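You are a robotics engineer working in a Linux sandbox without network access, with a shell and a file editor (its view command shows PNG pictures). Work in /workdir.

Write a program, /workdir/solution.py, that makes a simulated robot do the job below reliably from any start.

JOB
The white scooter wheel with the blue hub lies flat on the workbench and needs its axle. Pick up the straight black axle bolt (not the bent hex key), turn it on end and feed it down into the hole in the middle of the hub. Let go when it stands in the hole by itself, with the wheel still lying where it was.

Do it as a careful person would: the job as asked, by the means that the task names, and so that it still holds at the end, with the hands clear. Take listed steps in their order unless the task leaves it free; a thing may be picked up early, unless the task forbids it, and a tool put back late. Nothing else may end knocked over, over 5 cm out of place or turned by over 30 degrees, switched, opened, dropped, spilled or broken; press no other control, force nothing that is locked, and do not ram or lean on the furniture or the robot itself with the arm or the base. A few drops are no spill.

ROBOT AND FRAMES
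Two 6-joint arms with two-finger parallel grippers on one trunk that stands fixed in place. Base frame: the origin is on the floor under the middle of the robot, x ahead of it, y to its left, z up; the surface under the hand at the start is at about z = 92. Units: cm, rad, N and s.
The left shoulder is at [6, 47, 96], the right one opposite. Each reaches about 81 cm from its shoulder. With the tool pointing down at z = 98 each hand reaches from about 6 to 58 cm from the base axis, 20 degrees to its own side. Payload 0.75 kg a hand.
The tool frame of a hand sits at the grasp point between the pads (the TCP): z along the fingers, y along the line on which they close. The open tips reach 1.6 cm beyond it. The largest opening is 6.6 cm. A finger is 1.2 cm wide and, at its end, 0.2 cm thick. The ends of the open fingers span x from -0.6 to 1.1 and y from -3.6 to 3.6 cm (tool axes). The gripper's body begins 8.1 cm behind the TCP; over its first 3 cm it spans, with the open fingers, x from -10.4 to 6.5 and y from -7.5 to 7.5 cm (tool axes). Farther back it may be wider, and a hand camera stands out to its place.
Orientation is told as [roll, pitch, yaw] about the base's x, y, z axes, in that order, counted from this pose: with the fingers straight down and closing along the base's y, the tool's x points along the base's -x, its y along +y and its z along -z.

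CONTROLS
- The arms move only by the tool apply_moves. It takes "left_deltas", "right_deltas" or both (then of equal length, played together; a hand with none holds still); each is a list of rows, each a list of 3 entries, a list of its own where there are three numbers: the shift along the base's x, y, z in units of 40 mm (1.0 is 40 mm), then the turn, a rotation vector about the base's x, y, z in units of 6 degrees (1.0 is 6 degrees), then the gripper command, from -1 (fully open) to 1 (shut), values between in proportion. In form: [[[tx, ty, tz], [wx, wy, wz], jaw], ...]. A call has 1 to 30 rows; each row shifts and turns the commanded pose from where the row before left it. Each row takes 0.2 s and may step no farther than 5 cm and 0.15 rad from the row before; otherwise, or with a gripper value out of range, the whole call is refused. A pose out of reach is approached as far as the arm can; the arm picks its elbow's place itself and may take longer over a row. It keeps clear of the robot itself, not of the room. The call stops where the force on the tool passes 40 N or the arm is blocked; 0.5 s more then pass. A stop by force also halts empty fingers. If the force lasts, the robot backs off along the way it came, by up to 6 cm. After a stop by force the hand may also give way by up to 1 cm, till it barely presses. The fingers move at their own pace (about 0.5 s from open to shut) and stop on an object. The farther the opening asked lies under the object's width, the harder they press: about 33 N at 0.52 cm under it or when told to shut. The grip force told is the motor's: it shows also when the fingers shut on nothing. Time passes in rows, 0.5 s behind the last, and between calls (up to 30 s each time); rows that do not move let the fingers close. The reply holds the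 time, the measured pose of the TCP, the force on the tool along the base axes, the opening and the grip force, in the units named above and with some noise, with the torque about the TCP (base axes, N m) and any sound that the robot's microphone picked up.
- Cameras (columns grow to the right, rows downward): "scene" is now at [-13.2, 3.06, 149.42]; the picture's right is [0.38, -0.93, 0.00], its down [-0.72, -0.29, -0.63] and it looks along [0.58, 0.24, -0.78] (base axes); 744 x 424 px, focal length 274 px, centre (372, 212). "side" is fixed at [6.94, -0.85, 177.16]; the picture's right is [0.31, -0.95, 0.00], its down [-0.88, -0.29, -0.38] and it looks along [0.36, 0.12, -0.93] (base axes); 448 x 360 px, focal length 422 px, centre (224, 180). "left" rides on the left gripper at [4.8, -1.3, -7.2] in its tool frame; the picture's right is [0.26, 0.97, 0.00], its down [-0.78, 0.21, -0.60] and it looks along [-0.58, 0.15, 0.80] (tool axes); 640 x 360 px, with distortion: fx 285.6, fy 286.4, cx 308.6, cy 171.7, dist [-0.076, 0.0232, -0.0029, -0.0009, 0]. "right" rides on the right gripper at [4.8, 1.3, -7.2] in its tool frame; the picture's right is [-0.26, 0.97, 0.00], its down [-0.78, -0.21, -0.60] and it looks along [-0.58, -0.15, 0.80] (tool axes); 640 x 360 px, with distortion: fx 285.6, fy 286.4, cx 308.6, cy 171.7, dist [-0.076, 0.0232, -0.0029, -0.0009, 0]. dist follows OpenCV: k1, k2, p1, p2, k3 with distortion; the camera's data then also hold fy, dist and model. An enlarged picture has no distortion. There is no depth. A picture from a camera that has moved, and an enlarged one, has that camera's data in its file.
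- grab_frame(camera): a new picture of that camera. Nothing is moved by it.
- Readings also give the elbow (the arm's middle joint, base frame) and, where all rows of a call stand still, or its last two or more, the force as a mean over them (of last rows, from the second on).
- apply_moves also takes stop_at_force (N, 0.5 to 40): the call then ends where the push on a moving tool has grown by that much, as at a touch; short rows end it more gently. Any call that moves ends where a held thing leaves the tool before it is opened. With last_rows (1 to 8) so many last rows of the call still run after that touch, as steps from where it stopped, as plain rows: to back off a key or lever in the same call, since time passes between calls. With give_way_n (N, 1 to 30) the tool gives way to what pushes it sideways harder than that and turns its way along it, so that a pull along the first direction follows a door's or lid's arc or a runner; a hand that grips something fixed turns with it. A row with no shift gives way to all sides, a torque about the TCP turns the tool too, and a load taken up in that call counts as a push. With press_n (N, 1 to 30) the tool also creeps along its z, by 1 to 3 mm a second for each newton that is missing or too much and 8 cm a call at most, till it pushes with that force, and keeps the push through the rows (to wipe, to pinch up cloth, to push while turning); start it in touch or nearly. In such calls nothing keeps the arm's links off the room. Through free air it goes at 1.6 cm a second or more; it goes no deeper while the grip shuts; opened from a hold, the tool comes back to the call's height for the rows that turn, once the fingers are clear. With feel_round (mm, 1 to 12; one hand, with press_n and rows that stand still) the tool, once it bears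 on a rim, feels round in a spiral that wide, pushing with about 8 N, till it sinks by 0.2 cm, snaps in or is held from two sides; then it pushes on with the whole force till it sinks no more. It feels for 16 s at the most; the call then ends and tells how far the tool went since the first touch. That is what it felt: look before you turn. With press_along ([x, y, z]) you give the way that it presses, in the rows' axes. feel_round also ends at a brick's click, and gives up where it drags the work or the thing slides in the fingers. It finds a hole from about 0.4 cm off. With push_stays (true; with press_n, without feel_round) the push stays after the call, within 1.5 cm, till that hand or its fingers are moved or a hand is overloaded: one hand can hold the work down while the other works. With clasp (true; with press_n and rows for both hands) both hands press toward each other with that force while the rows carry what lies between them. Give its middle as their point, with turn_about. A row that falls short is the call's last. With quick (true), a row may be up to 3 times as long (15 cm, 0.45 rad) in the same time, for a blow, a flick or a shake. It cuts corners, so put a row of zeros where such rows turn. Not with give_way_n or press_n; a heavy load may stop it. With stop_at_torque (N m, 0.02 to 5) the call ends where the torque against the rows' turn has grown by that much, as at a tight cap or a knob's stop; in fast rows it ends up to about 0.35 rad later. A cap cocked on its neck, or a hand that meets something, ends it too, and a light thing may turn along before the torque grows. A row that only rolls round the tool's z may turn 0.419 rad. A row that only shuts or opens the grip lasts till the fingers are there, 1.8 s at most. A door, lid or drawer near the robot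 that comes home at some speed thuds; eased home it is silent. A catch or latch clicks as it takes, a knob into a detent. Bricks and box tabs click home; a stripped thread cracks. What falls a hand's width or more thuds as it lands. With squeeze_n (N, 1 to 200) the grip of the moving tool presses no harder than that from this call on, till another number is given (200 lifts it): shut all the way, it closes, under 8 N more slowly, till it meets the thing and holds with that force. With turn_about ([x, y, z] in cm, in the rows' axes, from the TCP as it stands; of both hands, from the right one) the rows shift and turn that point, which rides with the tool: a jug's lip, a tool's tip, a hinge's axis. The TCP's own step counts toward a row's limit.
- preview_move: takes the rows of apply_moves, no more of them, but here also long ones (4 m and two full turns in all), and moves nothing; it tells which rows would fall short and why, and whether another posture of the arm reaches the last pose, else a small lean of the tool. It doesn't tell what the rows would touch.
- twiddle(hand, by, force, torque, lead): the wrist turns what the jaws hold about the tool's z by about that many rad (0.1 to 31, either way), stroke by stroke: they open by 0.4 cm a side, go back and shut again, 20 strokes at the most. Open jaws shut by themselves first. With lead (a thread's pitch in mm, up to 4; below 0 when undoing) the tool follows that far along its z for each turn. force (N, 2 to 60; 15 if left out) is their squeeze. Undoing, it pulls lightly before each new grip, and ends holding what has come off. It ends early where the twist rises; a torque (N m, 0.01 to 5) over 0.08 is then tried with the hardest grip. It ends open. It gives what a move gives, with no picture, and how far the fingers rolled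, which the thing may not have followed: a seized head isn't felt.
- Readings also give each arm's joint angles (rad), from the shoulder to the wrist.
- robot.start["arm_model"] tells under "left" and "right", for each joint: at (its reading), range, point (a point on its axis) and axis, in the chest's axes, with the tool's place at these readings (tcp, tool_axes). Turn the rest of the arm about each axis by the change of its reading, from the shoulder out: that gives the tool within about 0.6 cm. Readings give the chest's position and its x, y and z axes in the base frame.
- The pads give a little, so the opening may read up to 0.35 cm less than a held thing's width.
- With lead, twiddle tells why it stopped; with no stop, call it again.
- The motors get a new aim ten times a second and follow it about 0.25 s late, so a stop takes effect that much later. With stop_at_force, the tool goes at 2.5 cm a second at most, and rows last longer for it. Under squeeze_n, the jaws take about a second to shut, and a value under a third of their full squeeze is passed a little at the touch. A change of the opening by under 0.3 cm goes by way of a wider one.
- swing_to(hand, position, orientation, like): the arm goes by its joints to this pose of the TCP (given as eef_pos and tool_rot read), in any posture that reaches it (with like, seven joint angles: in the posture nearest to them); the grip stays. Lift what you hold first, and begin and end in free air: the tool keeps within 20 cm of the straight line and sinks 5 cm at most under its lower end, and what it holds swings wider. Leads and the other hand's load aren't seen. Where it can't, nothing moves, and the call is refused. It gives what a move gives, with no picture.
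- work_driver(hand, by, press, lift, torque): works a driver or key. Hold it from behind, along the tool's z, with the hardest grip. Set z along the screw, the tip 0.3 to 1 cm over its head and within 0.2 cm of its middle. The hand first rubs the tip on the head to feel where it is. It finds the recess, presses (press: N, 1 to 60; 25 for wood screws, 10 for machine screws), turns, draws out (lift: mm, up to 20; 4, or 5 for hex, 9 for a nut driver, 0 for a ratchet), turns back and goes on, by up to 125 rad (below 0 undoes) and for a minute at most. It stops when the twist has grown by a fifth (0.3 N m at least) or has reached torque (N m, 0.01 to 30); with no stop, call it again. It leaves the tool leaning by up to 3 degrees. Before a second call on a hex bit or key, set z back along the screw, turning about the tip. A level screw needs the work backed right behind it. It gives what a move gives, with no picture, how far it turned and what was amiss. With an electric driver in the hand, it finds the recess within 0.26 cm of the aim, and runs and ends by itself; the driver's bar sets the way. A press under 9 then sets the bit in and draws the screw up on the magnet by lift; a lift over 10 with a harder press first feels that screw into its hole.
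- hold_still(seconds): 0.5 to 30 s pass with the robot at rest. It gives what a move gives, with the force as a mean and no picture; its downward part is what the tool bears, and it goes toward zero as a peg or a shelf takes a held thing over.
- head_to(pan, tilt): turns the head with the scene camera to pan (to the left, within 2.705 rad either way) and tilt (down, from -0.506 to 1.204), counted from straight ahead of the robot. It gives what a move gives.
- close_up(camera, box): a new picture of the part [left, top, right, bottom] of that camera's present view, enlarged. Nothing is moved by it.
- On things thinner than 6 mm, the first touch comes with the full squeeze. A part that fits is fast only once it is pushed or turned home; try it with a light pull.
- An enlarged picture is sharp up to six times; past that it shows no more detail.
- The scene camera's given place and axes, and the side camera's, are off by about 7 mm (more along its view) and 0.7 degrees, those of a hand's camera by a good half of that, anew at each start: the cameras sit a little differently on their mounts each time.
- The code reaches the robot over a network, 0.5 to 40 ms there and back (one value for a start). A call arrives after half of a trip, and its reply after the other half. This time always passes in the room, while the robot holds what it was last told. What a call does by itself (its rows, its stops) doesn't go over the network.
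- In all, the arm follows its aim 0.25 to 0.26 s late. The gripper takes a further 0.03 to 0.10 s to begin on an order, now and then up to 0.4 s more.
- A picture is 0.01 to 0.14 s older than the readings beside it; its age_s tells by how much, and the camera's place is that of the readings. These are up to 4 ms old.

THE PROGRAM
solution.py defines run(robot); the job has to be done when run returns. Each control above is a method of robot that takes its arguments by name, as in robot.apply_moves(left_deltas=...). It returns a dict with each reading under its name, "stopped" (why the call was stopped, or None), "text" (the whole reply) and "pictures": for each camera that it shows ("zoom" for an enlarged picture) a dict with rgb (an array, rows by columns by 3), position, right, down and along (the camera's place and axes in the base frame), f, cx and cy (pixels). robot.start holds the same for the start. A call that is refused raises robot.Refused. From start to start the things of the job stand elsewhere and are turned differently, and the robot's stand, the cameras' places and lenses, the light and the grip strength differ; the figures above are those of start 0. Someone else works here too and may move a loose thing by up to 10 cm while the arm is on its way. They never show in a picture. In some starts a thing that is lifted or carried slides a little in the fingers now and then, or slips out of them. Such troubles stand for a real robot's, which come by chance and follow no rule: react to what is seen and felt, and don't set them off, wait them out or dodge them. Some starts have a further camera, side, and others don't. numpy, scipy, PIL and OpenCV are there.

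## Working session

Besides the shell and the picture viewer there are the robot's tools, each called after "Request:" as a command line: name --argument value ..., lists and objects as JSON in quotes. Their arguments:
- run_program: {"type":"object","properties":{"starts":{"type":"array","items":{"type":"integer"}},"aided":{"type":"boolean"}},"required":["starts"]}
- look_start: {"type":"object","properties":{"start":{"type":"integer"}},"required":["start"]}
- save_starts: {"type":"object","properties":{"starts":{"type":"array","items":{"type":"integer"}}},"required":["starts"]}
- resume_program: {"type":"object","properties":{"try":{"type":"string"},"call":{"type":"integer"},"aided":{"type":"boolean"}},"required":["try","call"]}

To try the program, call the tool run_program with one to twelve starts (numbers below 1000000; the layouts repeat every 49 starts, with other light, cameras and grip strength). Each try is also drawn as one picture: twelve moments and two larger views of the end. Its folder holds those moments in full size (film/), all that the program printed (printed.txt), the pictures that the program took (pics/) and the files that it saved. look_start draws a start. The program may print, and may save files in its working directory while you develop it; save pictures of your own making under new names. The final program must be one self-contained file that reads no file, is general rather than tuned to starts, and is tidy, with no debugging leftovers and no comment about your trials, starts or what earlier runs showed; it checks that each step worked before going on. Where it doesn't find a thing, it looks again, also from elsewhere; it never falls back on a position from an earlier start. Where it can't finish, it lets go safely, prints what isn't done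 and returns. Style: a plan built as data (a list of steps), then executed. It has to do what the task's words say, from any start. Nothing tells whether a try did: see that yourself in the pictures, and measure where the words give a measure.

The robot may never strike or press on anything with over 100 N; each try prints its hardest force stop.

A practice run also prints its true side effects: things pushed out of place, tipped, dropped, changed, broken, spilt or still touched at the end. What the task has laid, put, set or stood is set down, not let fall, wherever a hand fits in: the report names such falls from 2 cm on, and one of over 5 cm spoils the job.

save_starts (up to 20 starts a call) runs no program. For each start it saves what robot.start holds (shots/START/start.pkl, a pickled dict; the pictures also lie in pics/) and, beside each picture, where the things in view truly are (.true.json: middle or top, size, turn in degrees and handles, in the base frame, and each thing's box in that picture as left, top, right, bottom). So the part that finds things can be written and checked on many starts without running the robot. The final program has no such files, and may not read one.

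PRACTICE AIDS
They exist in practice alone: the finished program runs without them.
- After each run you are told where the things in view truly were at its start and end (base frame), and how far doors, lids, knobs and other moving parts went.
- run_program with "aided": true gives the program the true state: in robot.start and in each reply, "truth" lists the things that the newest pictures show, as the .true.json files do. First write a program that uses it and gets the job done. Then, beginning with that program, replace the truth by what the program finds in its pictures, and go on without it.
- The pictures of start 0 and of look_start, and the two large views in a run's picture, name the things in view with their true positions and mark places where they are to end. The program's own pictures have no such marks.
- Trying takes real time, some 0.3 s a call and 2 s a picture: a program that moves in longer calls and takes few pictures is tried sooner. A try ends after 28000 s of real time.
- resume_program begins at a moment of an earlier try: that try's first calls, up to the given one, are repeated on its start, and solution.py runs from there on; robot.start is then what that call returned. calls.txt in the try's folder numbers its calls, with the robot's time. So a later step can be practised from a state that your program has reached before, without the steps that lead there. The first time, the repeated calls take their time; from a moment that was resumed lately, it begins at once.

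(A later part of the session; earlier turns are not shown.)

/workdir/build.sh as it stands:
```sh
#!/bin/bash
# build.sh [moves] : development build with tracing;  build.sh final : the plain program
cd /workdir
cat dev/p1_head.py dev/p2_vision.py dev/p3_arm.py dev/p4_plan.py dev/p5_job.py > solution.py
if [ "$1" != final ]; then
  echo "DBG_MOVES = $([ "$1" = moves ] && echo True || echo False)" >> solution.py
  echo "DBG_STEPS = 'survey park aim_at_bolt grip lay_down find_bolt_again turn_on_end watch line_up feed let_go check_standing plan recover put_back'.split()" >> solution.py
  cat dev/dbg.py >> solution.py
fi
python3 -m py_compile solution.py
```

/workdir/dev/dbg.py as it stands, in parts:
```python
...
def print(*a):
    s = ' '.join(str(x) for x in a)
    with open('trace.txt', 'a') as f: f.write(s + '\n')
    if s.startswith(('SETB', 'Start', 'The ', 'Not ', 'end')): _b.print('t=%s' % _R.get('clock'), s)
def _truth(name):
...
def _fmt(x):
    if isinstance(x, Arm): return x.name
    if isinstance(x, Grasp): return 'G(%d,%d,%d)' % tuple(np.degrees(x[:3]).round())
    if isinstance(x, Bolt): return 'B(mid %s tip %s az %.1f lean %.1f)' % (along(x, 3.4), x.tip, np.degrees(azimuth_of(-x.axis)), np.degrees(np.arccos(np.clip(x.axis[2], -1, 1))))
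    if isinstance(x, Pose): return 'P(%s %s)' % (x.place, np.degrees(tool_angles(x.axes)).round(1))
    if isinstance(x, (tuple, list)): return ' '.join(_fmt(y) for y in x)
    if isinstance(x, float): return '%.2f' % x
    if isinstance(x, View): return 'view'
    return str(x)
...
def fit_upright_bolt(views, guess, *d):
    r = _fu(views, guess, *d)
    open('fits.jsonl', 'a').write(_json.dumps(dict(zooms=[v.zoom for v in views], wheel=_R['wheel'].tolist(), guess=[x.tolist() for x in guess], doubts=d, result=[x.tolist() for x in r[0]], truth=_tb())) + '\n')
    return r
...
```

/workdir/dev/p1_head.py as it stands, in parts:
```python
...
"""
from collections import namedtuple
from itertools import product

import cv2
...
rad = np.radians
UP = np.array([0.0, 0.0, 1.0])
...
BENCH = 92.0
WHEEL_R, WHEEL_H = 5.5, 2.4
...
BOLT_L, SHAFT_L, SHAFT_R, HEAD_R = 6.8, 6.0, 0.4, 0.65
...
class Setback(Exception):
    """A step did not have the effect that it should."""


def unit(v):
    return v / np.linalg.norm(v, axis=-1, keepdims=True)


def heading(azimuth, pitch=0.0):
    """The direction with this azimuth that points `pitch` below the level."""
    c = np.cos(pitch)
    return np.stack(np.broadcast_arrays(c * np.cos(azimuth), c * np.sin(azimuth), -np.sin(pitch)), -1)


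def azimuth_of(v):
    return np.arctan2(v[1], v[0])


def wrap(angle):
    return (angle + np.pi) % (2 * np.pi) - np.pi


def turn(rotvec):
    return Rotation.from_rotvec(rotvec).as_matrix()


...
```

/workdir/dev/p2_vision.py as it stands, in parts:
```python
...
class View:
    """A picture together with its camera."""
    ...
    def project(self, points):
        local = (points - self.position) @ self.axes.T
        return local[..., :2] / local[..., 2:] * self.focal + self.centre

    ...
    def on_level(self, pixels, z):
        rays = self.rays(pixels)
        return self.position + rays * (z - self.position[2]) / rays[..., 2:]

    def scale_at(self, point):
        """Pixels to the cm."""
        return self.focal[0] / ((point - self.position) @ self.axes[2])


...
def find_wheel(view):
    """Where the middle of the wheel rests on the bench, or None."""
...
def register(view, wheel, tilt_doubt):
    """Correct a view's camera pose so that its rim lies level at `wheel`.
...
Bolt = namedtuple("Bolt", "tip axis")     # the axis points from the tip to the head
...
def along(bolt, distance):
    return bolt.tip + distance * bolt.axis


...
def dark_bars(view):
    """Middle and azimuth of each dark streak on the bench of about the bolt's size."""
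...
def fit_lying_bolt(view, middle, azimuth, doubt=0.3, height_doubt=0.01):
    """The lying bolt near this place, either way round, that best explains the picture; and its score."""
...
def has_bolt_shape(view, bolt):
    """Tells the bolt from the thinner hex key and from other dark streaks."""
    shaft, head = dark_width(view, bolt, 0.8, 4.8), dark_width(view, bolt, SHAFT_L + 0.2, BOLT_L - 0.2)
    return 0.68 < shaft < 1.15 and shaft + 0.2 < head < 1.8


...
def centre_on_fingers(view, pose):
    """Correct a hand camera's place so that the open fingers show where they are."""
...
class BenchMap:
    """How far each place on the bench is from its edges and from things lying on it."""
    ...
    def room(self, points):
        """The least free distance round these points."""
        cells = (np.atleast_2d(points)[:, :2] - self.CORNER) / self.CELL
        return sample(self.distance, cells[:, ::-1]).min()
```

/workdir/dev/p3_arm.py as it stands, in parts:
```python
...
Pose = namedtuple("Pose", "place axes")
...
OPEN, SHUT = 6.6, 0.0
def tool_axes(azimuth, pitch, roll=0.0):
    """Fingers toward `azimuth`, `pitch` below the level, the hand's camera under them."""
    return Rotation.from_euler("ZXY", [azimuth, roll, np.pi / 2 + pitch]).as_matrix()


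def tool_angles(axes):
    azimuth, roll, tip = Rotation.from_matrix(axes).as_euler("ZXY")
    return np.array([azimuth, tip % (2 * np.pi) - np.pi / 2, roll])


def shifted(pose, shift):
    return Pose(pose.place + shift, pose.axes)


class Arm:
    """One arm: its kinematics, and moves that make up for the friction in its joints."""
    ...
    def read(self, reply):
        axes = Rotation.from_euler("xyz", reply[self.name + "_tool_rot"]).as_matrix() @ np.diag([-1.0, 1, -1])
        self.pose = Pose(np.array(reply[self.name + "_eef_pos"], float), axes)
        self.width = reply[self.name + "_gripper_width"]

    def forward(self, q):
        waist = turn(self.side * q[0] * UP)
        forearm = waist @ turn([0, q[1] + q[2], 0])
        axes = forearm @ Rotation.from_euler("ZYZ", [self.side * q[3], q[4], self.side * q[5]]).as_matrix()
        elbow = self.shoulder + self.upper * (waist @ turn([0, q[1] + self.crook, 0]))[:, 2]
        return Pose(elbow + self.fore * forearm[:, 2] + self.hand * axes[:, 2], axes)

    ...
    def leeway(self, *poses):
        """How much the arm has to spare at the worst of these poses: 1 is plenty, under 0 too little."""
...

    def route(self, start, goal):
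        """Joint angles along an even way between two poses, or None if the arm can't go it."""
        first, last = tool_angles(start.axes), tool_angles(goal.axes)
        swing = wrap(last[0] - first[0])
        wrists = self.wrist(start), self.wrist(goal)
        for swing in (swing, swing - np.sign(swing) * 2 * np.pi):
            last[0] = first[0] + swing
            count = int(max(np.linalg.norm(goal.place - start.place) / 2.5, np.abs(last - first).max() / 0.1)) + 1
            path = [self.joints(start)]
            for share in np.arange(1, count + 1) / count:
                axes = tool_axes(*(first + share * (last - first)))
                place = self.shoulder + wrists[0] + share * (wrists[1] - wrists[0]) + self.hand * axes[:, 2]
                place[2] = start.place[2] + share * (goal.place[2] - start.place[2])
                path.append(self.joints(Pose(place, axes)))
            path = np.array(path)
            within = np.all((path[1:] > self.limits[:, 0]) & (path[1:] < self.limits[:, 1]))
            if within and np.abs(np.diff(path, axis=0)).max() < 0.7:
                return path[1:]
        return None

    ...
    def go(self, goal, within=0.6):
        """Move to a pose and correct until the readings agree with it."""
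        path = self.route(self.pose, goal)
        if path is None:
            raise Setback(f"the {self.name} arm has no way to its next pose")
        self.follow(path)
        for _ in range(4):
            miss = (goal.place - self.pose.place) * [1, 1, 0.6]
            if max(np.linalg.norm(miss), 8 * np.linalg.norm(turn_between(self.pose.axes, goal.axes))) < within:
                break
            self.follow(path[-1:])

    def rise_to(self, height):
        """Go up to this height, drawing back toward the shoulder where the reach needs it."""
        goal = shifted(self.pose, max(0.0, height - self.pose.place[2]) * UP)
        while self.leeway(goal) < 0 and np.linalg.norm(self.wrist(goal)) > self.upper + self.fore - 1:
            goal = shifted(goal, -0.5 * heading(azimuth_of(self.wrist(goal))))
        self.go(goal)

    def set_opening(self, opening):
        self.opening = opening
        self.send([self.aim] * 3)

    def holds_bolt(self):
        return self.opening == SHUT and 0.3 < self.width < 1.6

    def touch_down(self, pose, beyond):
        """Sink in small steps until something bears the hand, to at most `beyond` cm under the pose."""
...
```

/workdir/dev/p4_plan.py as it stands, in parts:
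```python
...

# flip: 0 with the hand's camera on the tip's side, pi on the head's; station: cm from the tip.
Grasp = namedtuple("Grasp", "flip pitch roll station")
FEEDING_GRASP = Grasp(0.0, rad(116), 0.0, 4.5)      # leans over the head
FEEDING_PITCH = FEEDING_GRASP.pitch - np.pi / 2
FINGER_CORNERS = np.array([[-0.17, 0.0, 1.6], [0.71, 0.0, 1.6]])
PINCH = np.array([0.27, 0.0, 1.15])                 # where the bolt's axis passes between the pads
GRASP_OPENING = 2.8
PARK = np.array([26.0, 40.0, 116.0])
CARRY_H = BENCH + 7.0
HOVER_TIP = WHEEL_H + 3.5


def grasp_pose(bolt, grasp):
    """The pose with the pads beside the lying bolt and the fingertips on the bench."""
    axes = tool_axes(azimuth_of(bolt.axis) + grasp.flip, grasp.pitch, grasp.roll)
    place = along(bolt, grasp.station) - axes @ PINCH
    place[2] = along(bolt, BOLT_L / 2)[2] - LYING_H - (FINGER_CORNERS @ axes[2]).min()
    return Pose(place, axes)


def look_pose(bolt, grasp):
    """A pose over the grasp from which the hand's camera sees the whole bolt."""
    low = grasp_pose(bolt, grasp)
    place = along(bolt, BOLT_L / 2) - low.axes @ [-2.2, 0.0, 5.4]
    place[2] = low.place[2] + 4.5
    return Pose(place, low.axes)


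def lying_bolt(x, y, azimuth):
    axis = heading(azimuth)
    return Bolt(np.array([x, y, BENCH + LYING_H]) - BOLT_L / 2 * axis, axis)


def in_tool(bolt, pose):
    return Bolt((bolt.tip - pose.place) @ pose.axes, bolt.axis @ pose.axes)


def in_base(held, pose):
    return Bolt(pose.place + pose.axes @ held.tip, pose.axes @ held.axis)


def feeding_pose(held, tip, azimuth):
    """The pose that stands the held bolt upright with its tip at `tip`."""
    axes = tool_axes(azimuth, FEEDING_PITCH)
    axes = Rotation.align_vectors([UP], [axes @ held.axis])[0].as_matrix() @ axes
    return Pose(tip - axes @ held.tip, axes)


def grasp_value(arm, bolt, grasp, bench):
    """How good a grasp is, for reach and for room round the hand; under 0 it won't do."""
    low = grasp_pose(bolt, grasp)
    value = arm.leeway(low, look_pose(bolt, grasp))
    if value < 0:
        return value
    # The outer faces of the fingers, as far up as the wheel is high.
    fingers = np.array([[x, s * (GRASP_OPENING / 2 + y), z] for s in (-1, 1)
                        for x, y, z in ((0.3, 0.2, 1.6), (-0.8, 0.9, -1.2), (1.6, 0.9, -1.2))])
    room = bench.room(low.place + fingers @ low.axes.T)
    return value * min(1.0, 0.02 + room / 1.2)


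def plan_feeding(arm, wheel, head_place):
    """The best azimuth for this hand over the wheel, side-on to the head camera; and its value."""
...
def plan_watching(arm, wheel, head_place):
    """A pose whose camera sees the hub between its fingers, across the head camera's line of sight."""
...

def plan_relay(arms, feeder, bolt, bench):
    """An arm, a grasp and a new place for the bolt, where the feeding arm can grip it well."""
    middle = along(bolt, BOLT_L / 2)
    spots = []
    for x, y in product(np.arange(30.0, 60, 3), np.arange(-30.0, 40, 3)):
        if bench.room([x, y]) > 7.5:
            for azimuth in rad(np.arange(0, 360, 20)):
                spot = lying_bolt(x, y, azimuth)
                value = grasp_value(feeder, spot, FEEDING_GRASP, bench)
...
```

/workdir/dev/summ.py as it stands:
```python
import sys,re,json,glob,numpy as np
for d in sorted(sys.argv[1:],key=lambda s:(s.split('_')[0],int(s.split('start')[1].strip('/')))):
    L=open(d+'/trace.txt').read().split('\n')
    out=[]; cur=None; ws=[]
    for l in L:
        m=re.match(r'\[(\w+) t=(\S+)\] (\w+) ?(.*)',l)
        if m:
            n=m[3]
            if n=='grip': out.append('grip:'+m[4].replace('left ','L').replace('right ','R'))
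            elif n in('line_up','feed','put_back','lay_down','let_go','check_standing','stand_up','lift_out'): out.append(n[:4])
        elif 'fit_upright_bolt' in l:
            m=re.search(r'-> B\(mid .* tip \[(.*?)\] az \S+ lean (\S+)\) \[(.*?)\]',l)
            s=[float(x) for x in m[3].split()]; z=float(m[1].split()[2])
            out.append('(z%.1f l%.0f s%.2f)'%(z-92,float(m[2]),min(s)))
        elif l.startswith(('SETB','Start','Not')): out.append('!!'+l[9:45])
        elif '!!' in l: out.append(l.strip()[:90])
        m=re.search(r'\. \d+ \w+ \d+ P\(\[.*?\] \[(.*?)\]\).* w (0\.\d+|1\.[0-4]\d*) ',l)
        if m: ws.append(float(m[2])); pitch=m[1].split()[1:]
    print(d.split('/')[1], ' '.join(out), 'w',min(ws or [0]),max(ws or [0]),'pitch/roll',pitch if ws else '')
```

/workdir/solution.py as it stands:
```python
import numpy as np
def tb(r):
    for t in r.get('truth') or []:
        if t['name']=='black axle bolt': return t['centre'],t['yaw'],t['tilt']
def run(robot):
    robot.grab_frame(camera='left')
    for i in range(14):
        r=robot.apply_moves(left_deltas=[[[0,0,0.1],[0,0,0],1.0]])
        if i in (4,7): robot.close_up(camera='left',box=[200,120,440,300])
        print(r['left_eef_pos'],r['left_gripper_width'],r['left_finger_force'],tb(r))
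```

```bash
cd /workdir; cp /tmp/sol_dev.py solution.py; cat dev/t7.py | head -50; ls runs/011_start21/ runs/011_start21/pics | head -30
```

```text
import pickle,json,glob,time,sys
exec(''.join(open('/workdir/dev/'+f).read() for f in ['p1_head.py','p2_vision.py','p3_arm.py','p4_plan.py','p5_job.py']))
np.set_printoptions(suppress=True,precision=1,linewidth=200)
class Rb: pass
class Bench:
    def __init__(s,w): s.w=w
    def room(s,p):
        p=np.atleast_2d(p)[:,:2]-s.w[:2]
        return max(0,min(np.linalg.norm(p,axis=1).min()-5.5,(p[:,0]+24).min(),(5-p[:,0]).min()))
for s in range(30):
    rb=Rb(); rb.start=pickle.load(open(f'/workdir/shots/{s}/start.pkl','rb'))
    th={}
    for f in glob.glob(f'/workdir/shots/{s}/pics/*.true.json'):
        for t in json.load(open(f))['things']: th[t['name']]=t
    j=Job(rb); j.frames['scene']=View(rb.start['pictures']['scene']); j.frames['scene'].position=np.array([-12,0,150.])
    j.wheel=np.array(th['white scooter wheel']['centre'][:2]+[92.]); b=th['black axle bolt']
    j.bolt=lying_bolt(*b['centre'][:2],rad(b['yaw']+180)); j.bench=Bench(j.wheel)
    t=time.time()
    try: P=j.plan()
    except Setback as e: print(s,e); continue
    out=''
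    for st in P:
        a=st.arguments;n=st.action.__name__
        if n=='lay_down': out+=f' relay {a[0].name} {np.degrees(a[1][:3])} v={grasp_value(a[0],j.bolt,a[1],j.bench):.2f} to {along(a[2],3.4)[:2]} {np.degrees(azimuth_of(-a[2].axis)):.0f}'; j.bolt=a[2]
        if n=='turn_on_end':
            g=grasp_pose(j.bolt,FEEDING_GRASP); held=in_tool(j.bolt,g); goal=feeding_pose(held,j.wheel+HOVER_TIP*UP,a[1]); up=shifted(g,5.5*UP)
            pk=Pose(PARK*[1,-a[0].side,1],tool_axes(0,np.pi/2))
            r=a[0].route(up,goal); r2=a[0].route(pk,look_pose(j.bolt,FEEDING_GRASP))
            out+=f' | feed {a[0].name} v={grasp_value(a[0],j.bolt,FEEDING_GRASP,j.bench):.2f} az {np.degrees(a[1]):.0f} lee {a[0].leeway(goal):.2f} route {None if r is None else len(r)} {None if r2 is None else len(r2)}'
        if n=='watch': out+=f' | watch {a[1].place} {np.degrees(tool_angles(a[1].axes))[:2]}'
    print(s,b['centre'][:2],b['yaw'],j.wheel[:2],out,f'{time.time()-t:.1f}s')
runs/011_start21/:
calls.txt
film
film.png
fits.jsonl
pics
printed.txt
solution.py
trace.txt

runs/011_start21/pics:
000_left.json
000_left.png
000_right.json
000_right.png
000_scene.json
000_scene.png
000_side.json
000_side.png
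005_scene.json
005_scene.png
006_zoom.json
006_zoom.png
007_zoom.json
007_zoom.png
011_right.json
011_right.png
013_right.json
013_right.png
035_left.json
```

```bash
cd /workdir; cp -r dev /tmp/dev_v1; python3 - <<'EOF'
p=open('dev/p1_head.py').read()
p=p.replace("from collections import namedtuple\n","from collections import namedtuple\nfrom contextlib import suppress\n")
p=p.replace('''    """A step did not have the effect that it should."""
''','''    """A step did not have the effect that it should."""


class NoWay(Setback):
    """An arm can't get to a pose."""
''')
open('dev/p1_head.py','w').write(p)

p=open('dev/p3_arm.py').read()
p=p.replace('''raise Setback(f"the {self.name} arm has no way''','''raise NoWay(f"the {self.name} arm has no way''')
old=p[p.index('    def rise_to'):p.index('    def set_opening')]
new='''    def rise_to(self, height):
        if self.pose.place[2] < height - 0.8:
            self.go(self.drawn_in(shifted(self.pose, (height - self.pose.place[2]) * UP)))

'''
p=p.replace(old,new)
p=p.replace('''    def route(self''','''    def drawn_in(self, pose):
        """This pose, drawn back toward the shoulder as far as the reach needs it."""
        wrist = self.wrist(pose)
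        excess = np.hypot(*wrist[:2]) - np.sqrt((self.upper + self.fore - 0.8) ** 2 - wrist[2] ** 2)
        return shifted(pose, -max(0.0, excess) * heading(azimuth_of(wrist)))

    def route(self''')
open('dev/p3_arm.py','w').write(p)

p=open('dev/p4_plan.py').read()
p=p.replace('''# flip: 0 with the hand's camera on the tip's side, pi on the head's; station: cm from the tip.
Grasp = namedtuple("Grasp", "flip pitch roll station")
FEEDING_GRASP = Grasp(0.0, rad(116), 0.0, 4.5)      # leans over the head''','''# flip: 0 with the hand's camera on the tip's side, pi on the head's; station: cm from the tip;
# skew: how far the closing fingers turn the bolt on the bench.
Grasp = namedtuple("Grasp", "flip pitch roll skew station")
FEEDING_GRASP = Grasp(0.0, rad(116), 0.0, 0.0, 4.5)      # leans over the head''')
p=p.replace("azimuth_of(bolt.axis) + grasp.flip,","azimuth_of(bolt.axis) + grasp.flip + grasp.skew,")
old=p[p.index('def look_pose'):p.index('def lying_bolt')]
new='''def look_pose(arm, bolt, grasp):
    """A pose over the grasp from which the hand's camera sees the whole bolt."""
    low = grasp_pose(bolt, grasp)
    place = along(bolt, BOLT_L / 2) - low.axes @ [-2.2, 0.0, 5.4]
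    place[2] = low.place[2] + 4.5
    return arm.drawn_in(Pose(place, low.axes))


'''
p=p.replace(old,new)
p=p.replace("    value = arm.leeway(low, look_pose(bolt, grasp))\n","    value = arm.leeway(low, shifted(low, 3.0 * UP))\n")
old=p[p.index('def plan_relay'):]
new='''def plan_relay(arms, feeder, bolt, bench, failed):
    """An arm, a grasp, and a pose in which to lay the bolt down so that the feeding arm can grip it well."""
    middle = along(bolt, BOLT_L / 2)
    spots = []
    for x, y in product(np.arange(30.0, 60, 3), np.arange(-30.0, 40, 3)):
        if bench.room([x, y]) > 7.5:
            for azimuth in rad(np.arange(0, 360, 20)):
                spot = lying_bolt(x, y, azimuth)
                value = grasp_value(feeder, spot, FEEDING_GRASP, bench)
                effort = 0.02 * np.hypot(x - middle[0], y - middle[1]) + 0.15 * abs(wrap(azimuth - azimuth_of(bolt.axis)))
                if value > 0.3:
                    spots.append((value - effort, spot))
    spots.sort(key=lambda entry: -entry[0])

    grasps = []
    for arm, flip, pitch, roll, skew in product(arms, (0, np.pi), rad([55, 65, 77, 90, 103, 116]),
                                                rad([0, -10, 10]), rad([0, -20, 20, -40, 40])):
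        grasp = Grasp(flip, pitch, roll, skew, 3.7)
        value = grasp_value(arm, bolt, grasp, bench)
        if value > 0 and (arm, grasp) not in failed:
            awkward = 0.4 * abs(pitch - np.pi / 2) + 3 * abs(roll) + 0.8 * abs(skew)
            grasps.append((np.sqrt(value) - awkward, arm, grasp))
    grasps.sort(key=lambda entry: -entry[0])

    best, most = None, -np.inf
    for (grasp_worth, arm, grasp), (spot_worth, spot) in product(grasps, spots):
        if grasp_worth + spot_worth <= most:
            continue
        square = grasp._replace(skew=0.0)
        value = grasp_value(arm, spot, square, bench)
        worth = grasp_worth + spot_worth - 5 * max(0.0, 0.4 - value)
        if value > 0.1 and worth > most and \\
                arm.route(look_pose(arm, bolt, grasp), look_pose(arm, spot, square)) is not None:
            best, most = (arm, grasp, grasp_pose(spot, square)), worth
    return best


'''
p=p.replace(old,new)
p=p.replace("CARRY_H = BENCH + 7.0\n","CARRY_H = BENCH + 7.0\nCLEAR_H = BENCH + 11.0\n")
open('dev/p4_plan.py','w').write(p)
EOF
cat > dev/p5_job.py <<'EOF'
# -------------------------------------------------------------------- the job

Step = namedtuple("Step", "action arguments")
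ATTEMPTS = 10
HEAD_POSES = ((0.0, 0.78), (0.35, 0.85), (-0.35, 0.85))


class Job:
    """What is known of the bench, the steps, and the plans that are made of them."""

    def __init__(self, robot):
        self.robot = robot
        self.arms = [Arm(robot, "left"), Arm(robot, "right")]
        self.frames = {}
        self.wheel = self.bolt = self.bench = None
        self.held = None            # the bolt in the axes of the hand that holds it
        self.gripped_at = None      # that hand's pose as it shut
        self.failed = set()         # (arm, grasp) that proved to be out of reach

    # Looking and checking.

    def frame(self, camera):
        self.frames[camera] = View(self.robot.grab_frame(camera=camera)["pictures"][camera])
        return self.frames[camera]

    def close_up(self, camera, point, radius):
        frame = self.frames[camera]
        half = np.minimum(radius * frame.scale_at(point) * frame.size / frame.size[1], frame.size / 2)
        middle = np.clip(frame.project(point), half, frame.size - half)
        box = [int(round(v)) for v in (*(middle - half), *(middle + half))]
        return View(self.robot.close_up(camera=camera, box=box)["pictures"]["zoom"])

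    def find_lying_bolt(self, overview, closer):
        """The bolt among the dark streaks of a view; closer(point) gives the view that decides."""
        streaks = [fit_lying_bolt(overview, *bar) for bar in dark_bars(overview)
                   if np.linalg.norm(bar[0] - self.wheel) > WHEEL_R - 1
                   and min(np.linalg.norm(bar[0] - arm.shoulder) for arm in self.arms) < 72]
        for guess, _ in sorted(streaks, key=lambda entry: -entry[1])[:5]:
            middle = along(guess, BOLT_L / 2)
            view = closer(middle)
            bolt, value = fit_lying_bolt(view, middle, azimuth_of(guess.axis))
            if value > 0.42 and has_bolt_shape(view, bolt):
                return bolt
        return None

    def look_with_head(self, pan, tilt):
        self.robot.head_to(pan=pan, tilt=tilt)
        frame = self.frame("scene")
        overview = self.close_up("scene", frame.on_level(frame.centre, BENCH), 28.0)
        wheel = find_wheel(overview)
        if wheel is not None:
            self.wheel = wheel
            self.bolt = self.find_lying_bolt(overview, lambda point: self.close_up("scene", point, 7.0))

    def look_with_hand(self, arm):
        post = plan_watching(arm, self.wheel, self.frames["scene"].position)
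        if post is not None:
            self.watch(arm, post)
            view = self.frames[arm.name]
            register(view, self.wheel, HAND_TILT)
            self.bolt = self.find_lying_bolt(view, lambda point: view)
            self.park(arm)

    def views_of_wheel(self, watcher):
        """Close views from the head and the watching hand, both registered on the wheel's rim."""
        views = []
        for camera, tilt_doubt in (("scene", HEAD_TILT), (watcher.name, HAND_TILT)):
            view = self.close_up(camera, self.wheel + 4.5 * UP, 8.5)
            seen = register(view, self.wheel, tilt_doubt)
            if seen is None or (camera == "scene" and np.linalg.norm(seen - self.wheel) > 1.5):
                raise Setback("the wheel is not where it was")
            views.append(view)
        return views

    def measure_held(self, arm, watcher, doubt, lean_doubt):
        """See where the bolt stands over the wheel, and so how it sits in the hand."""
        self.check_held(arm)
        views = self.views_of_wheel(watcher)
        guess = in_base(self.held, arm.pose)
        for doubts in ((doubt, lean_doubt), (1.5, 0.3)):
            bolt, values = fit_upright_bolt(views, guess, *doubts)
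            if values.min() > 0.25:
                self.held = in_tool(bolt, arm.pose)
                return bolt
        raise Setback("the bolt is not to be seen in the hand")

    def is_lined_up(self, bolt, offset, lean):
        return np.linalg.norm((bolt.tip - self.wheel)[:2]) < offset and bolt.axis[2] > np.cos(lean)

    def check_held(self, arm):
        if not arm.holds_bolt():
            raise Setback("the bolt is not between the fingers")

    # Steps.

    def survey(self):
        """Find the wheel and the lying bolt: with the head camera, and failing that with the hands'."""
        self.wheel = self.bolt = None
        for pan, tilt in HEAD_POSES:
            if self.bolt is None:
                self.look_with_head(pan, tilt)
        if self.wheel is None:
            raise Setback("the wheel is not to be seen")
        for arm in self.arms:
            if self.bolt is None:
                self.look_with_hand(arm)
        self.bench = BenchMap(self.frames["scene"], self.wheel, self.bolt)

    def park(self, arm):
        goal = Pose(PARK * [1, -arm.side, 1], tool_axes(0.0, np.pi / 2))
        if arm.opening == SHUT:
            arm.set_opening(GRASP_OPENING)
        if np.linalg.norm(arm.pose.place - goal.place) > 3:
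            arm.rise_to(CLEAR_H)
            arm.opening = OPEN
            arm.go(goal, within=3.0)

    def aim_at_bolt(self, arm, grasp):
        """Bring the hand over the bolt, and find it anew with the hand's camera."""
        for _ in range(4):
            expected = self.bolt
            arm.go(look_pose(arm, expected, grasp))
            view = self.frame(arm.name)
            centre_on_fingers(view, arm.pose)
            self.bolt, value = fit_lying_bolt(view, along(expected, BOLT_L / 2), azimuth_of(expected.axis), 1.4, 0.8)
            if value < 0.42 or self.bolt.axis @ expected.axis < 0.9:
                break
            if np.linalg.norm(self.bolt.tip - expected.tip) < 1.2 and has_bolt_shape(view, self.bolt):
                return
        raise Setback("the bolt is not where it was")

    def grip(self, arm, grasp):
        low = grasp_pose(self.bolt, grasp)
        arm.set_opening(GRASP_OPENING)
        arm.go(shifted(low, 2.0 * UP), within=0.25)
        arm.go(shifted(low, 0.6 * UP), within=0.2)
        arm.touch_down(low, beyond=0.7)
        arm.set_opening(SHUT)
        self.held, self.gripped_at = in_tool(self.bolt, low), arm.pose
        self.check_held(arm)
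        arm.rise_to(CARRY_H)
        self.check_held(arm)

    def lay_down(self, arm, pose):
        low = Pose(np.append(pose.place[:2], self.gripped_at.place[2]), pose.axes)
        arm.go(arm.drawn_in(shifted(low, 5.0 * UP)))
        self.check_held(arm)
        arm.go(shifted(low, 1.2 * UP), within=0.3)
        self.set_down(arm)

    def set_down(self, arm):
        """Sink until the bench bears the hand or the bolt, and open."""
        arm.touch_down(Pose(np.append(arm.pose.place[:2], BENCH), arm.pose.axes), beyond=0.0)
        arm.set_opening(GRASP_OPENING)

    def put_back(self, arm):
        arm.rise_to(CLEAR_H)
        arm.go(arm.drawn_in(Pose(np.append(self.gripped_at.place[:2], CLEAR_H), self.gripped_at.axes)))
        self.lay_down(arm, self.gripped_at)

    def find_bolt_again(self, arm):
        self.survey()
        if self.bolt is None or grasp_value(arm, self.bolt, FEEDING_GRASP, self.bench) <= 0:
            raise Setback("the bolt does not lie where it was laid")

    def turn_on_end(self, arm, azimuth):
        goal = feeding_pose(self.held, self.wheel + HOVER_TIP * UP, azimuth)
        arm.rise_to(goal.place[2])
        self.check_held(arm)
        arm.go(goal)
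        self.check_held(arm)

    def watch(self, watcher, pose):
        watcher.go(pose, within=1.0)
        self.frame(watcher.name)

    def line_up(self, arm, watcher, azimuth):
        """Bring the bolt upright, its tip just over the middle of the hole."""
        self.measure_held(arm, watcher, 1.2, 0.12)
        for _ in range(6):
            goal = feeding_pose(self.held, self.wheel + (WHEEL_H + 0.9) * UP, azimuth)
            if tool_angles(goal.axes)[1] < FLATTEST:
                raise Setback("the bolt has turned too far in the fingers")
            arm.go(goal, within=0.12)
            if self.is_lined_up(self.measure_held(arm, watcher, 0.3, 0.04), 0.25, rad(2)):
                return
        raise Setback("the bolt won't come upright over the hole")

    def feed(self, arm, watcher, azimuth):
        """Lower the bolt through the hub until its tip is at the bench."""
        for _ in range(4):
            arm.touch_down(feeding_pose(self.held, self.wheel + 0.15 * UP, azimuth), beyond=0.0)
            bolt = self.measure_held(arm, watcher, 0.3, 0.03)
            if not self.is_lined_up(bolt, 0.45, rad(5)):
                self.line_up(arm, watcher, azimuth)
            elif bolt.tip[2] < BENCH + 0.4:
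                return
        raise Setback("the bolt won't go down into the hole")

    def let_go(self, arm):
        arm.set_opening(1.6)
        arm.set_opening(4.0)
        back = -heading(tool_angles(arm.pose.axes)[0])
        arm.go(shifted(arm.pose, 2.0 * back + 2.0 * UP))
        arm.go(shifted(arm.pose, 4.0 * back + 5.0 * UP))

    def check_standing(self, watcher):
        views = self.views_of_wheel(watcher)
        bolt, values = fit_upright_bolt(views, Bolt(self.wheel, UP), 0.5, 0.35)
        if values.min() < 0.35 or np.linalg.norm(along(bolt, 1.4) - self.wheel - 1.3 * UP) > 1.0:
            raise Setback("the bolt does not stand in the hub")

    # Plans.

    def plan_clearing(self):
        """The steps that empty the hands and take them out of the view."""
        steps = []
        for arm in sorted(self.arms, key=Arm.holds_bolt):
            if arm.holds_bolt():
                steps.append(Step(self.put_back, (arm,)))
            steps.append(Step(self.park, (arm,)))
        return steps

    def plan_giving_up(self):
        return ([Step(self.set_down, (arm,)) for arm in self.arms if arm.holds_bolt()]
                + [Step(self.park, (arm,)) for arm in self.arms])

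    def can_grip_to_feed(self, arm):
        return (self.bolt is not None and (arm, FEEDING_GRASP) not in self.failed
                and grasp_value(arm, self.bolt, FEEDING_GRASP, self.bench) > 0.25)

    def plan_job(self):
        """The steps from the bench as it has just been surveyed to the finished job."""
        head = self.frames["scene"].position
        options = []
        for feeder, watcher in (self.arms, self.arms[::-1]):
            value, azimuth = plan_feeding(feeder, self.wheel, head)
            post = plan_watching(watcher, self.wheel, head)
            if value > 0 and post is not None:
                options.append((value + 0.8 * self.can_grip_to_feed(feeder), feeder, watcher, azimuth, post))
        for _, feeder, watcher, azimuth, post in sorted(options, key=lambda option: -option[0]):
            ending = [Step(self.check_standing, (watcher,)),
                      Step(self.park, (watcher,))]
            if self.bolt is None:
                return [Step(self.watch, (watcher, post))] + ending
            feeding = [Step(self.pick_up, (feeder, FEEDING_GRASP)),
                       Step(self.turn_on_end, (feeder, azimuth)),
                       Step(self.watch, (watcher, post)),
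                       Step(self.line_up, (feeder, watcher, azimuth)),
                       Step(self.feed, (feeder, watcher, azimuth)),
                       Step(self.let_go, (feeder,)),
                       Step(self.park, (feeder,))]
            if self.can_grip_to_feed(feeder):
                return feeding + ending
            relay = plan_relay(self.arms, feeder, self.bolt, self.bench, self.failed)
            if relay is not None:
                arm, grasp, pose = relay
                return [Step(self.pick_up, (arm, grasp)),
                        Step(self.lay_down, (arm, pose)),
                        Step(self.park, (arm,)),
                        Step(self.find_bolt_again, (feeder,))] + feeding + ending
        raise Setback("neither arm can bring the bolt to the wheel")


def execute(plan):
    for step in plan:
        step.action(*step.arguments)


def run(robot):
    job = Job(robot)
    for _ in range(ATTEMPTS):
        try:
            execute(job.plan_clearing() + [Step(job.survey, ())])
            execute(job.plan_job())
        except (Setback, robot.Refused) as trouble:
            print(f"Setback: {trouble}.")
        else:
            print("Done: the bolt stands in the hub by itself.")
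            return
    for make_plan in (job.plan_clearing, job.plan_giving_up):
        with suppress(Setback, robot.Refused):
            execute(make_plan())
    print("Not done: the bolt has not been stood in the hub.")
EOF
python3 - <<'EOF'
p=open('/workdir/dev/p5_job.py').read()
p=p.replace('''    def lay_down(self, arm, pose):''','''    def pick_up(self, arm, grasp):
        try:
            self.aim_at_bolt(arm, grasp)
            self.grip(arm, grasp)
        except NoWay:
            self.failed.add((arm, grasp))
            raise

    def lay_down(self, arm, pose):''')
p=p.replace("HEAD_POSES = (","HEAD_TILT, HAND_TILT = rad(0.7), rad(6)      # how far the cameras' given axes may be off\nHEAD_POSES = (")
open('/workdir/dev/p5_job.py','w').write(p)
p=open('/workdir/dev/p4_plan.py').read()
p=p.replace("FINGER_CORNERS =","FLATTEST = rad(14)                                  # any flatter, and the hand would meet the bench\nFINGER_CORNERS =",1)
open('/workdir/dev/p4_plan.py','w').write(p)
p=open('/workdir/dev/dbg.py').read()
p=p.replace("'G(%d,%d,%d)' % tuple(np.degrees(x[:3]).round())","'G(%d,%d,%d,%d)' % tuple(np.degrees(x[:4]).round())").replace("('SETB', 'Start', 'The ', 'Not ', 'end')","('Setb', 'Not ', 'end')")
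open('/workdir/dev/dbg.py','w').write(p)
EOF
sed -i "s/'SETB','Start','Not'/'SETB','Setb','Not'/" dev/summ.py; sed -i "s/check_standing plan recover/check_standing plan_job look_with_hand/" build.sh; ./build.sh moves
cat > dev/t9.py <<'EOF'
# kinematic dry run of whole plans for displaced bolts, with real bench maps
import pickle,json,glob,time,sys,re
from PIL import Image
exec(''.join(open('/workdir/dev/'+f).read() for f in ['p1_head.py','p2_vision.py','p3_arm.py','p4_plan.py','p5_job.py']))
np.set_printoptions(suppress=True,precision=1,linewidth=200)
def load(f):
    d=json.load(open(f.replace('.png','.json'))); d['rgb']=np.array(Image.open(f).convert('RGB')); return View(d)
class Rb: Refused=KeyError
rng=np.random.default_rng(int(sys.argv[1]))
def send(s,aims): s.aim=s.pose=aims[-1]; s.width=0.6 if s.opening==SHUT else s.opening
def follow(s,path): send(s,[s.forward(path[-1])])
def td(s,pose,beyond): s.pose=s.aim=Pose(np.append(pose.place[:2],max(pose.place[2],93.5)),pose.axes)
Arm.send=send; Arm.follow=follow; Arm.touch_down=td
from collections import Counter
C=Counter()
runs=[d for d in glob.glob('/workdir/runs/01[01]_start*') if int(d.split('start')[1])<30]
for it in range(int(sys.argv[2])):
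    d=runs[rng.integers(len(runs))]; s=int(d.split('start')[1])
    rb=Rb(); rb.start=pickle.load(open(f'/workdir/shots/{s}/start.pkl','rb'))
    th={}
    for f in glob.glob(f'/workdir/shots/{s}/pics/*.true.json'):
        for t in json.load(open(f))['things']: th[t['name']]=t
    fr=load(d+'/pics/005_scene.png'); ov=load(d+'/pics/006_zoom.png'); wheel=find_wheel(ov)
    b=th['black axle bolt']; off=wheel[:2]-th['white scooter wheel']['centre'][:2]
    b0=lying_bolt(*(b['centre'][:2]+off),rad(b['yaw']+180)); bench=BenchMap(fr,wheel,b0)
    while True:
        xy=b['centre'][:2]+off+rng.uniform(4,10)*heading(rng.uniform(0,7))[:2]; bolt=lying_bolt(*xy,rng.uniform(0,7))
        if bench.room(along(bolt,np.linspace(0,6.8,5)[:,None]))>0.6: break
    S=dict(bolt=bolt,log=[]); err={n:rng.normal(size=3)*[1,1,.4] for n in('left','right')}
    def survey(j): j.frames['scene']=fr; j.wheel=wheel; j.bolt=S['bolt']; j.bench=bench
    def aim(j,arm,g):
        arm.go(look_pose(arm,j.bolt,g)); j.bolt=Bolt(j.bolt.tip+err[arm.name],j.bolt.axis); arm.go(look_pose(arm,j.bolt,g)); S['log'].append((arm.name[0],*np.degrees(g[:4]).round().astype(int).tolist())); S['g']=g
    def sd(j,arm):
        g=S['g']._replace(skew=0.); b=lying_bolt(0,0,0); bb=in_base(in_tool(b,grasp_pose(b,g)),arm.pose); m=along(bb,3.4)-err[arm.name]; S['bolt']=lying_bolt(m[0],m[1],azimuth_of(bb.axis)); arm.set_opening(2.8)
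    def mh(j,arm,w,d,l):
        if d>1:
            if S.get('fault',rng.random()<.3): S['fault']=False; raise Setback('fault')
            j.held=Bolt(j.held.tip+rng.normal(size=3)*.8,turn(rng.normal(size=3)*.05)@j.held.axis)
        return in_base(j.held,arm.pose)
    Job.survey=survey; Job.aim_at_bolt=aim; Job.set_down=sd; Job.measure_held=mh; Job.frame=lambda j,c:None; Job.check_standing=lambda j,w:None
    msgs=[]; print_=print
    globals()['print']=lambda m: msgs.append(m)
    t=time.time(); run(rb); del globals()['print']
    msgs2=[m for m in msgs[:-1] if 'fault' not in m]
    C[msgs[-1][:4]]+=1; C['setb']+=bool(msgs2); C['skew']+=any(l[4] for l in S['log'])
    if msgs2: print(s,xy,'%.0f'%np.degrees(azimuth_of(bolt.axis)),'wheel',wheel[:2],S['log'][:5],dict(Counter(m[9:40] for m in msgs2)),msgs[-1][:4],'%.0fs'%(time.time()-t),flush=True)
print(C)
EOF
(timeout 550 python3 dev/t9.py 1 80 > /tmp/a.txt 2>&1 & timeout 550 python3 dev/t9.py 2 80 > /tmp/b.txt 2>&1; wait); cat /tmp/a.txt /tmp/b.txt | cut -c1-230
```

```text
Traceback (most recent call last):
  File "/workdir/dev/t9.py", line 23, in <module>
    fr=load(d+'/pics/005_scene.png'); ov=load(d+'/pics/006_zoom.png'); wheel=find_wheel(ov)
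  File "/workdir/dev/t9.py", line 7, in load
    d=json.load(open(f.replace('.png','.json'))); d['rgb']=np.array(Image.open(f).convert('RGB')); return View(d)
                ~~~~^^^^^^^^^^^^^^^^^^^^^^^^^^^
FileNotFoundError: [Errno 2] No such file or directory: '/workdir/runs/010_start14/pics/005_scene.json'
Traceback (most recent call last):
  File "/workdir/dev/t9.py", line 23, in <module>
    fr=load(d+'/pics/005_scene.png'); ov=load(d+'/pics/006_zoom.png'); wheel=find_wheel(ov)
  File "/workdir/dev/t9.py", line 7, in load
    d=json.load(open(f.replace('.png','.json'))); d['rgb']=np.array(Image.open(f).convert('RGB')); return View(d)
                ~~~~^^^^^^^^^^^^^^^^^^^^^^^^^^^
FileNotFoundError: [Errno 2] No such file or directory: '/workdir/runs/010_start11/pics/005_scene.json'
```

```bash
cd /workdir && ls && ls dev && cat build.sh && wc -l dev/p*.py && cat dev/t9.py
```

```text
__pycache__
build.sh
dev
mont.py
pics
runs
shots
solution.py
start0
summ.py
dbg.py
exp1.py
kin.py
p1_head.py
p2_vision.py
p3_arm.py
p4_plan.py
p5_job.py
run1.py
run2.py
run3.py
summ.py
t1.py
t2.py
t3.py
t4.py
t5.py
t6.py
t7.py
t8.py
t9.py
tv.py
#!/bin/bash
# build.sh [moves] : development build with tracing;  build.sh final : the plain program
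cd /workdir
cat dev/p1_head.py dev/p2_vision.py dev/p3_arm.py dev/p4_plan.py dev/p5_job.py > solution.py
if [ "$1" != final ]; then
  echo "DBG_MOVES = $([ "$1" = moves ] && echo True || echo False)" >> solution.py
  echo "DBG_STEPS = 'survey park aim_at_bolt grip lay_down find_bolt_again turn_on_end watch line_up feed let_go check_standing plan_job look_with_hand put_back'.split()" >> solution.py
  cat dev/dbg.py >> solution.py
fi
python3 -m py_compile solution.py
   65 dev/p1_head.py
  292 dev/p2_vision.py
  174 dev/p3_arm.py
  133 dev/p4_plan.py
  293 dev/p5_job.py
  957 total
# kinematic dry run of whole plans for displaced bolts, with real bench maps
import pickle,json,glob,time,sys,re
from PIL import Image
exec(''.join(open('/workdir/dev/'+f).read() for f in ['p1_head.py','p2_vision.py','p3_arm.py','p4_plan.py','p5_job.py']))
np.set_printoptions(suppress=True,precision=1,linewidth=200)
def load(f):
    d=json.load(open(f.replace('.png','.json'))); d['rgb']=np.array(Image.open(f).convert('RGB')); return View(d)
class Rb: Refused=KeyError
rng=np.random.default_rng(int(sys.argv[1]))
def send(s,aims): s.aim=s.pose=aims[-1]; s.width=0.6 if s.opening==SHUT else s.opening
def follow(s,path): send(s,[s.forward(path[-1])])
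def td(s,pose,beyond): s.pose=s.aim=Pose(np.append(pose.place[:2],max(pose.place[2],93.5)),pose.axes)
Arm.send=send; Arm.follow=follow; Arm.touch_down=td
from collections import Counter
C=Counter()
runs=[d for d in glob.glob('/workdir/runs/01[01]_start*') if int(d.split('start')[1])<30]
for it in range(int(sys.argv[2])):
    d=runs[rng.integers(len(runs))]; s=int(d.split('start')[1])
    rb=Rb(); rb.start=pickle.load(open(f'/workdir/shots/{s}/start.pkl','rb'))
    th={}
    for f in glob.glob(f'/workdir/shots/{s}/pics/*.true.json'):
        for t in json.load(open(f))['things']: th[t['name']]=t
    fr=load(d+'/pics/005_scene.png'); ov=load(d+'/pics/006_zoom.png'); wheel=find_wheel(ov)
    b=th['black axle bolt']; off=wheel[:2]-th['white scooter wheel']['centre'][:2]
    b0=lying_bolt(*(b['centre'][:2]+off),rad(b['yaw']+180)); bench=BenchMap(fr,wheel,b0)
    while True:
        xy=b['centre'][:2]+off+rng.uniform(4,10)*heading(rng.uniform(0,7))[:2]; bolt=lying_bolt(*xy,rng.uniform(0,7))
        if bench.room(along(bolt,np.linspace(0,6.8,5)[:,None]))>0.6: break
    S=dict(bolt=bolt,log=[]); err={n:rng.normal(size=3)*[1,1,.4] for n in('left','right')}
    def survey(j): j.frames['scene']=fr; j.wheel=wheel; j.bolt=S['bolt']; j.bench=bench
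    def aim(j,arm,g):
        arm.go(look_pose(arm,j.bolt,g)); j.bolt=Bolt(j.bolt.tip+err[arm.name],j.bolt.axis); arm.go(look_pose(arm,j.bolt,g)); S['log'].append((arm.name[0],*np.degrees(g[:4]).round().astype(int).tolist())); S['g']=g
    def sd(j,arm):
        g=S['g']._replace(skew=0.); b=lying_bolt(0,0,0); bb=in_base(in_tool(b,grasp_pose(b,g)),arm.pose); m=along(bb,3.4)-err[arm.name]; S['bolt']=lying_bolt(m[0],m[1],azimuth_of(bb.axis)); arm.set_opening(2.8)
    def mh(j,arm,w,d,l):
        if d>1:
            if S.get('fault',rng.random()<.3): S['fault']=False; raise Setback('fault')
            j.held=Bolt(j.held.tip+rng.normal(size=3)*.8,turn(rng.normal(size=3)*.05)@j.held.axis)
        return in_base(j.held,arm.pose)
    Job.survey=survey; Job.aim_at_bolt=aim; Job.set_down=sd; Job.measure_held=mh; Job.frame=lambda j,c:None; Job.check_standing=lambda j,w:None
    msgs=[]; print_=print
    globals()['print']=lambda m: msgs.append(m)
    t=time.time(); run(rb); del globals()['print']
    msgs2=[m for m in msgs[:-1] if 'fault' not in m]
    C[msgs[-1][:4]]+=1; C['setb']+=bool(msgs2); C['skew']+=any(l[4] for l in S['log'])
    if msgs2: print(s,xy,'%.0f'%np.degrees(azimuth_of(bolt.axis)),'wheel',wheel[:2],S['log'][:5],dict(Counter(m[9:40] for m in msgs2)),msgs[-1][:4],'%.0fs'%(time.time()-t),flush=True)
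print(C)
```

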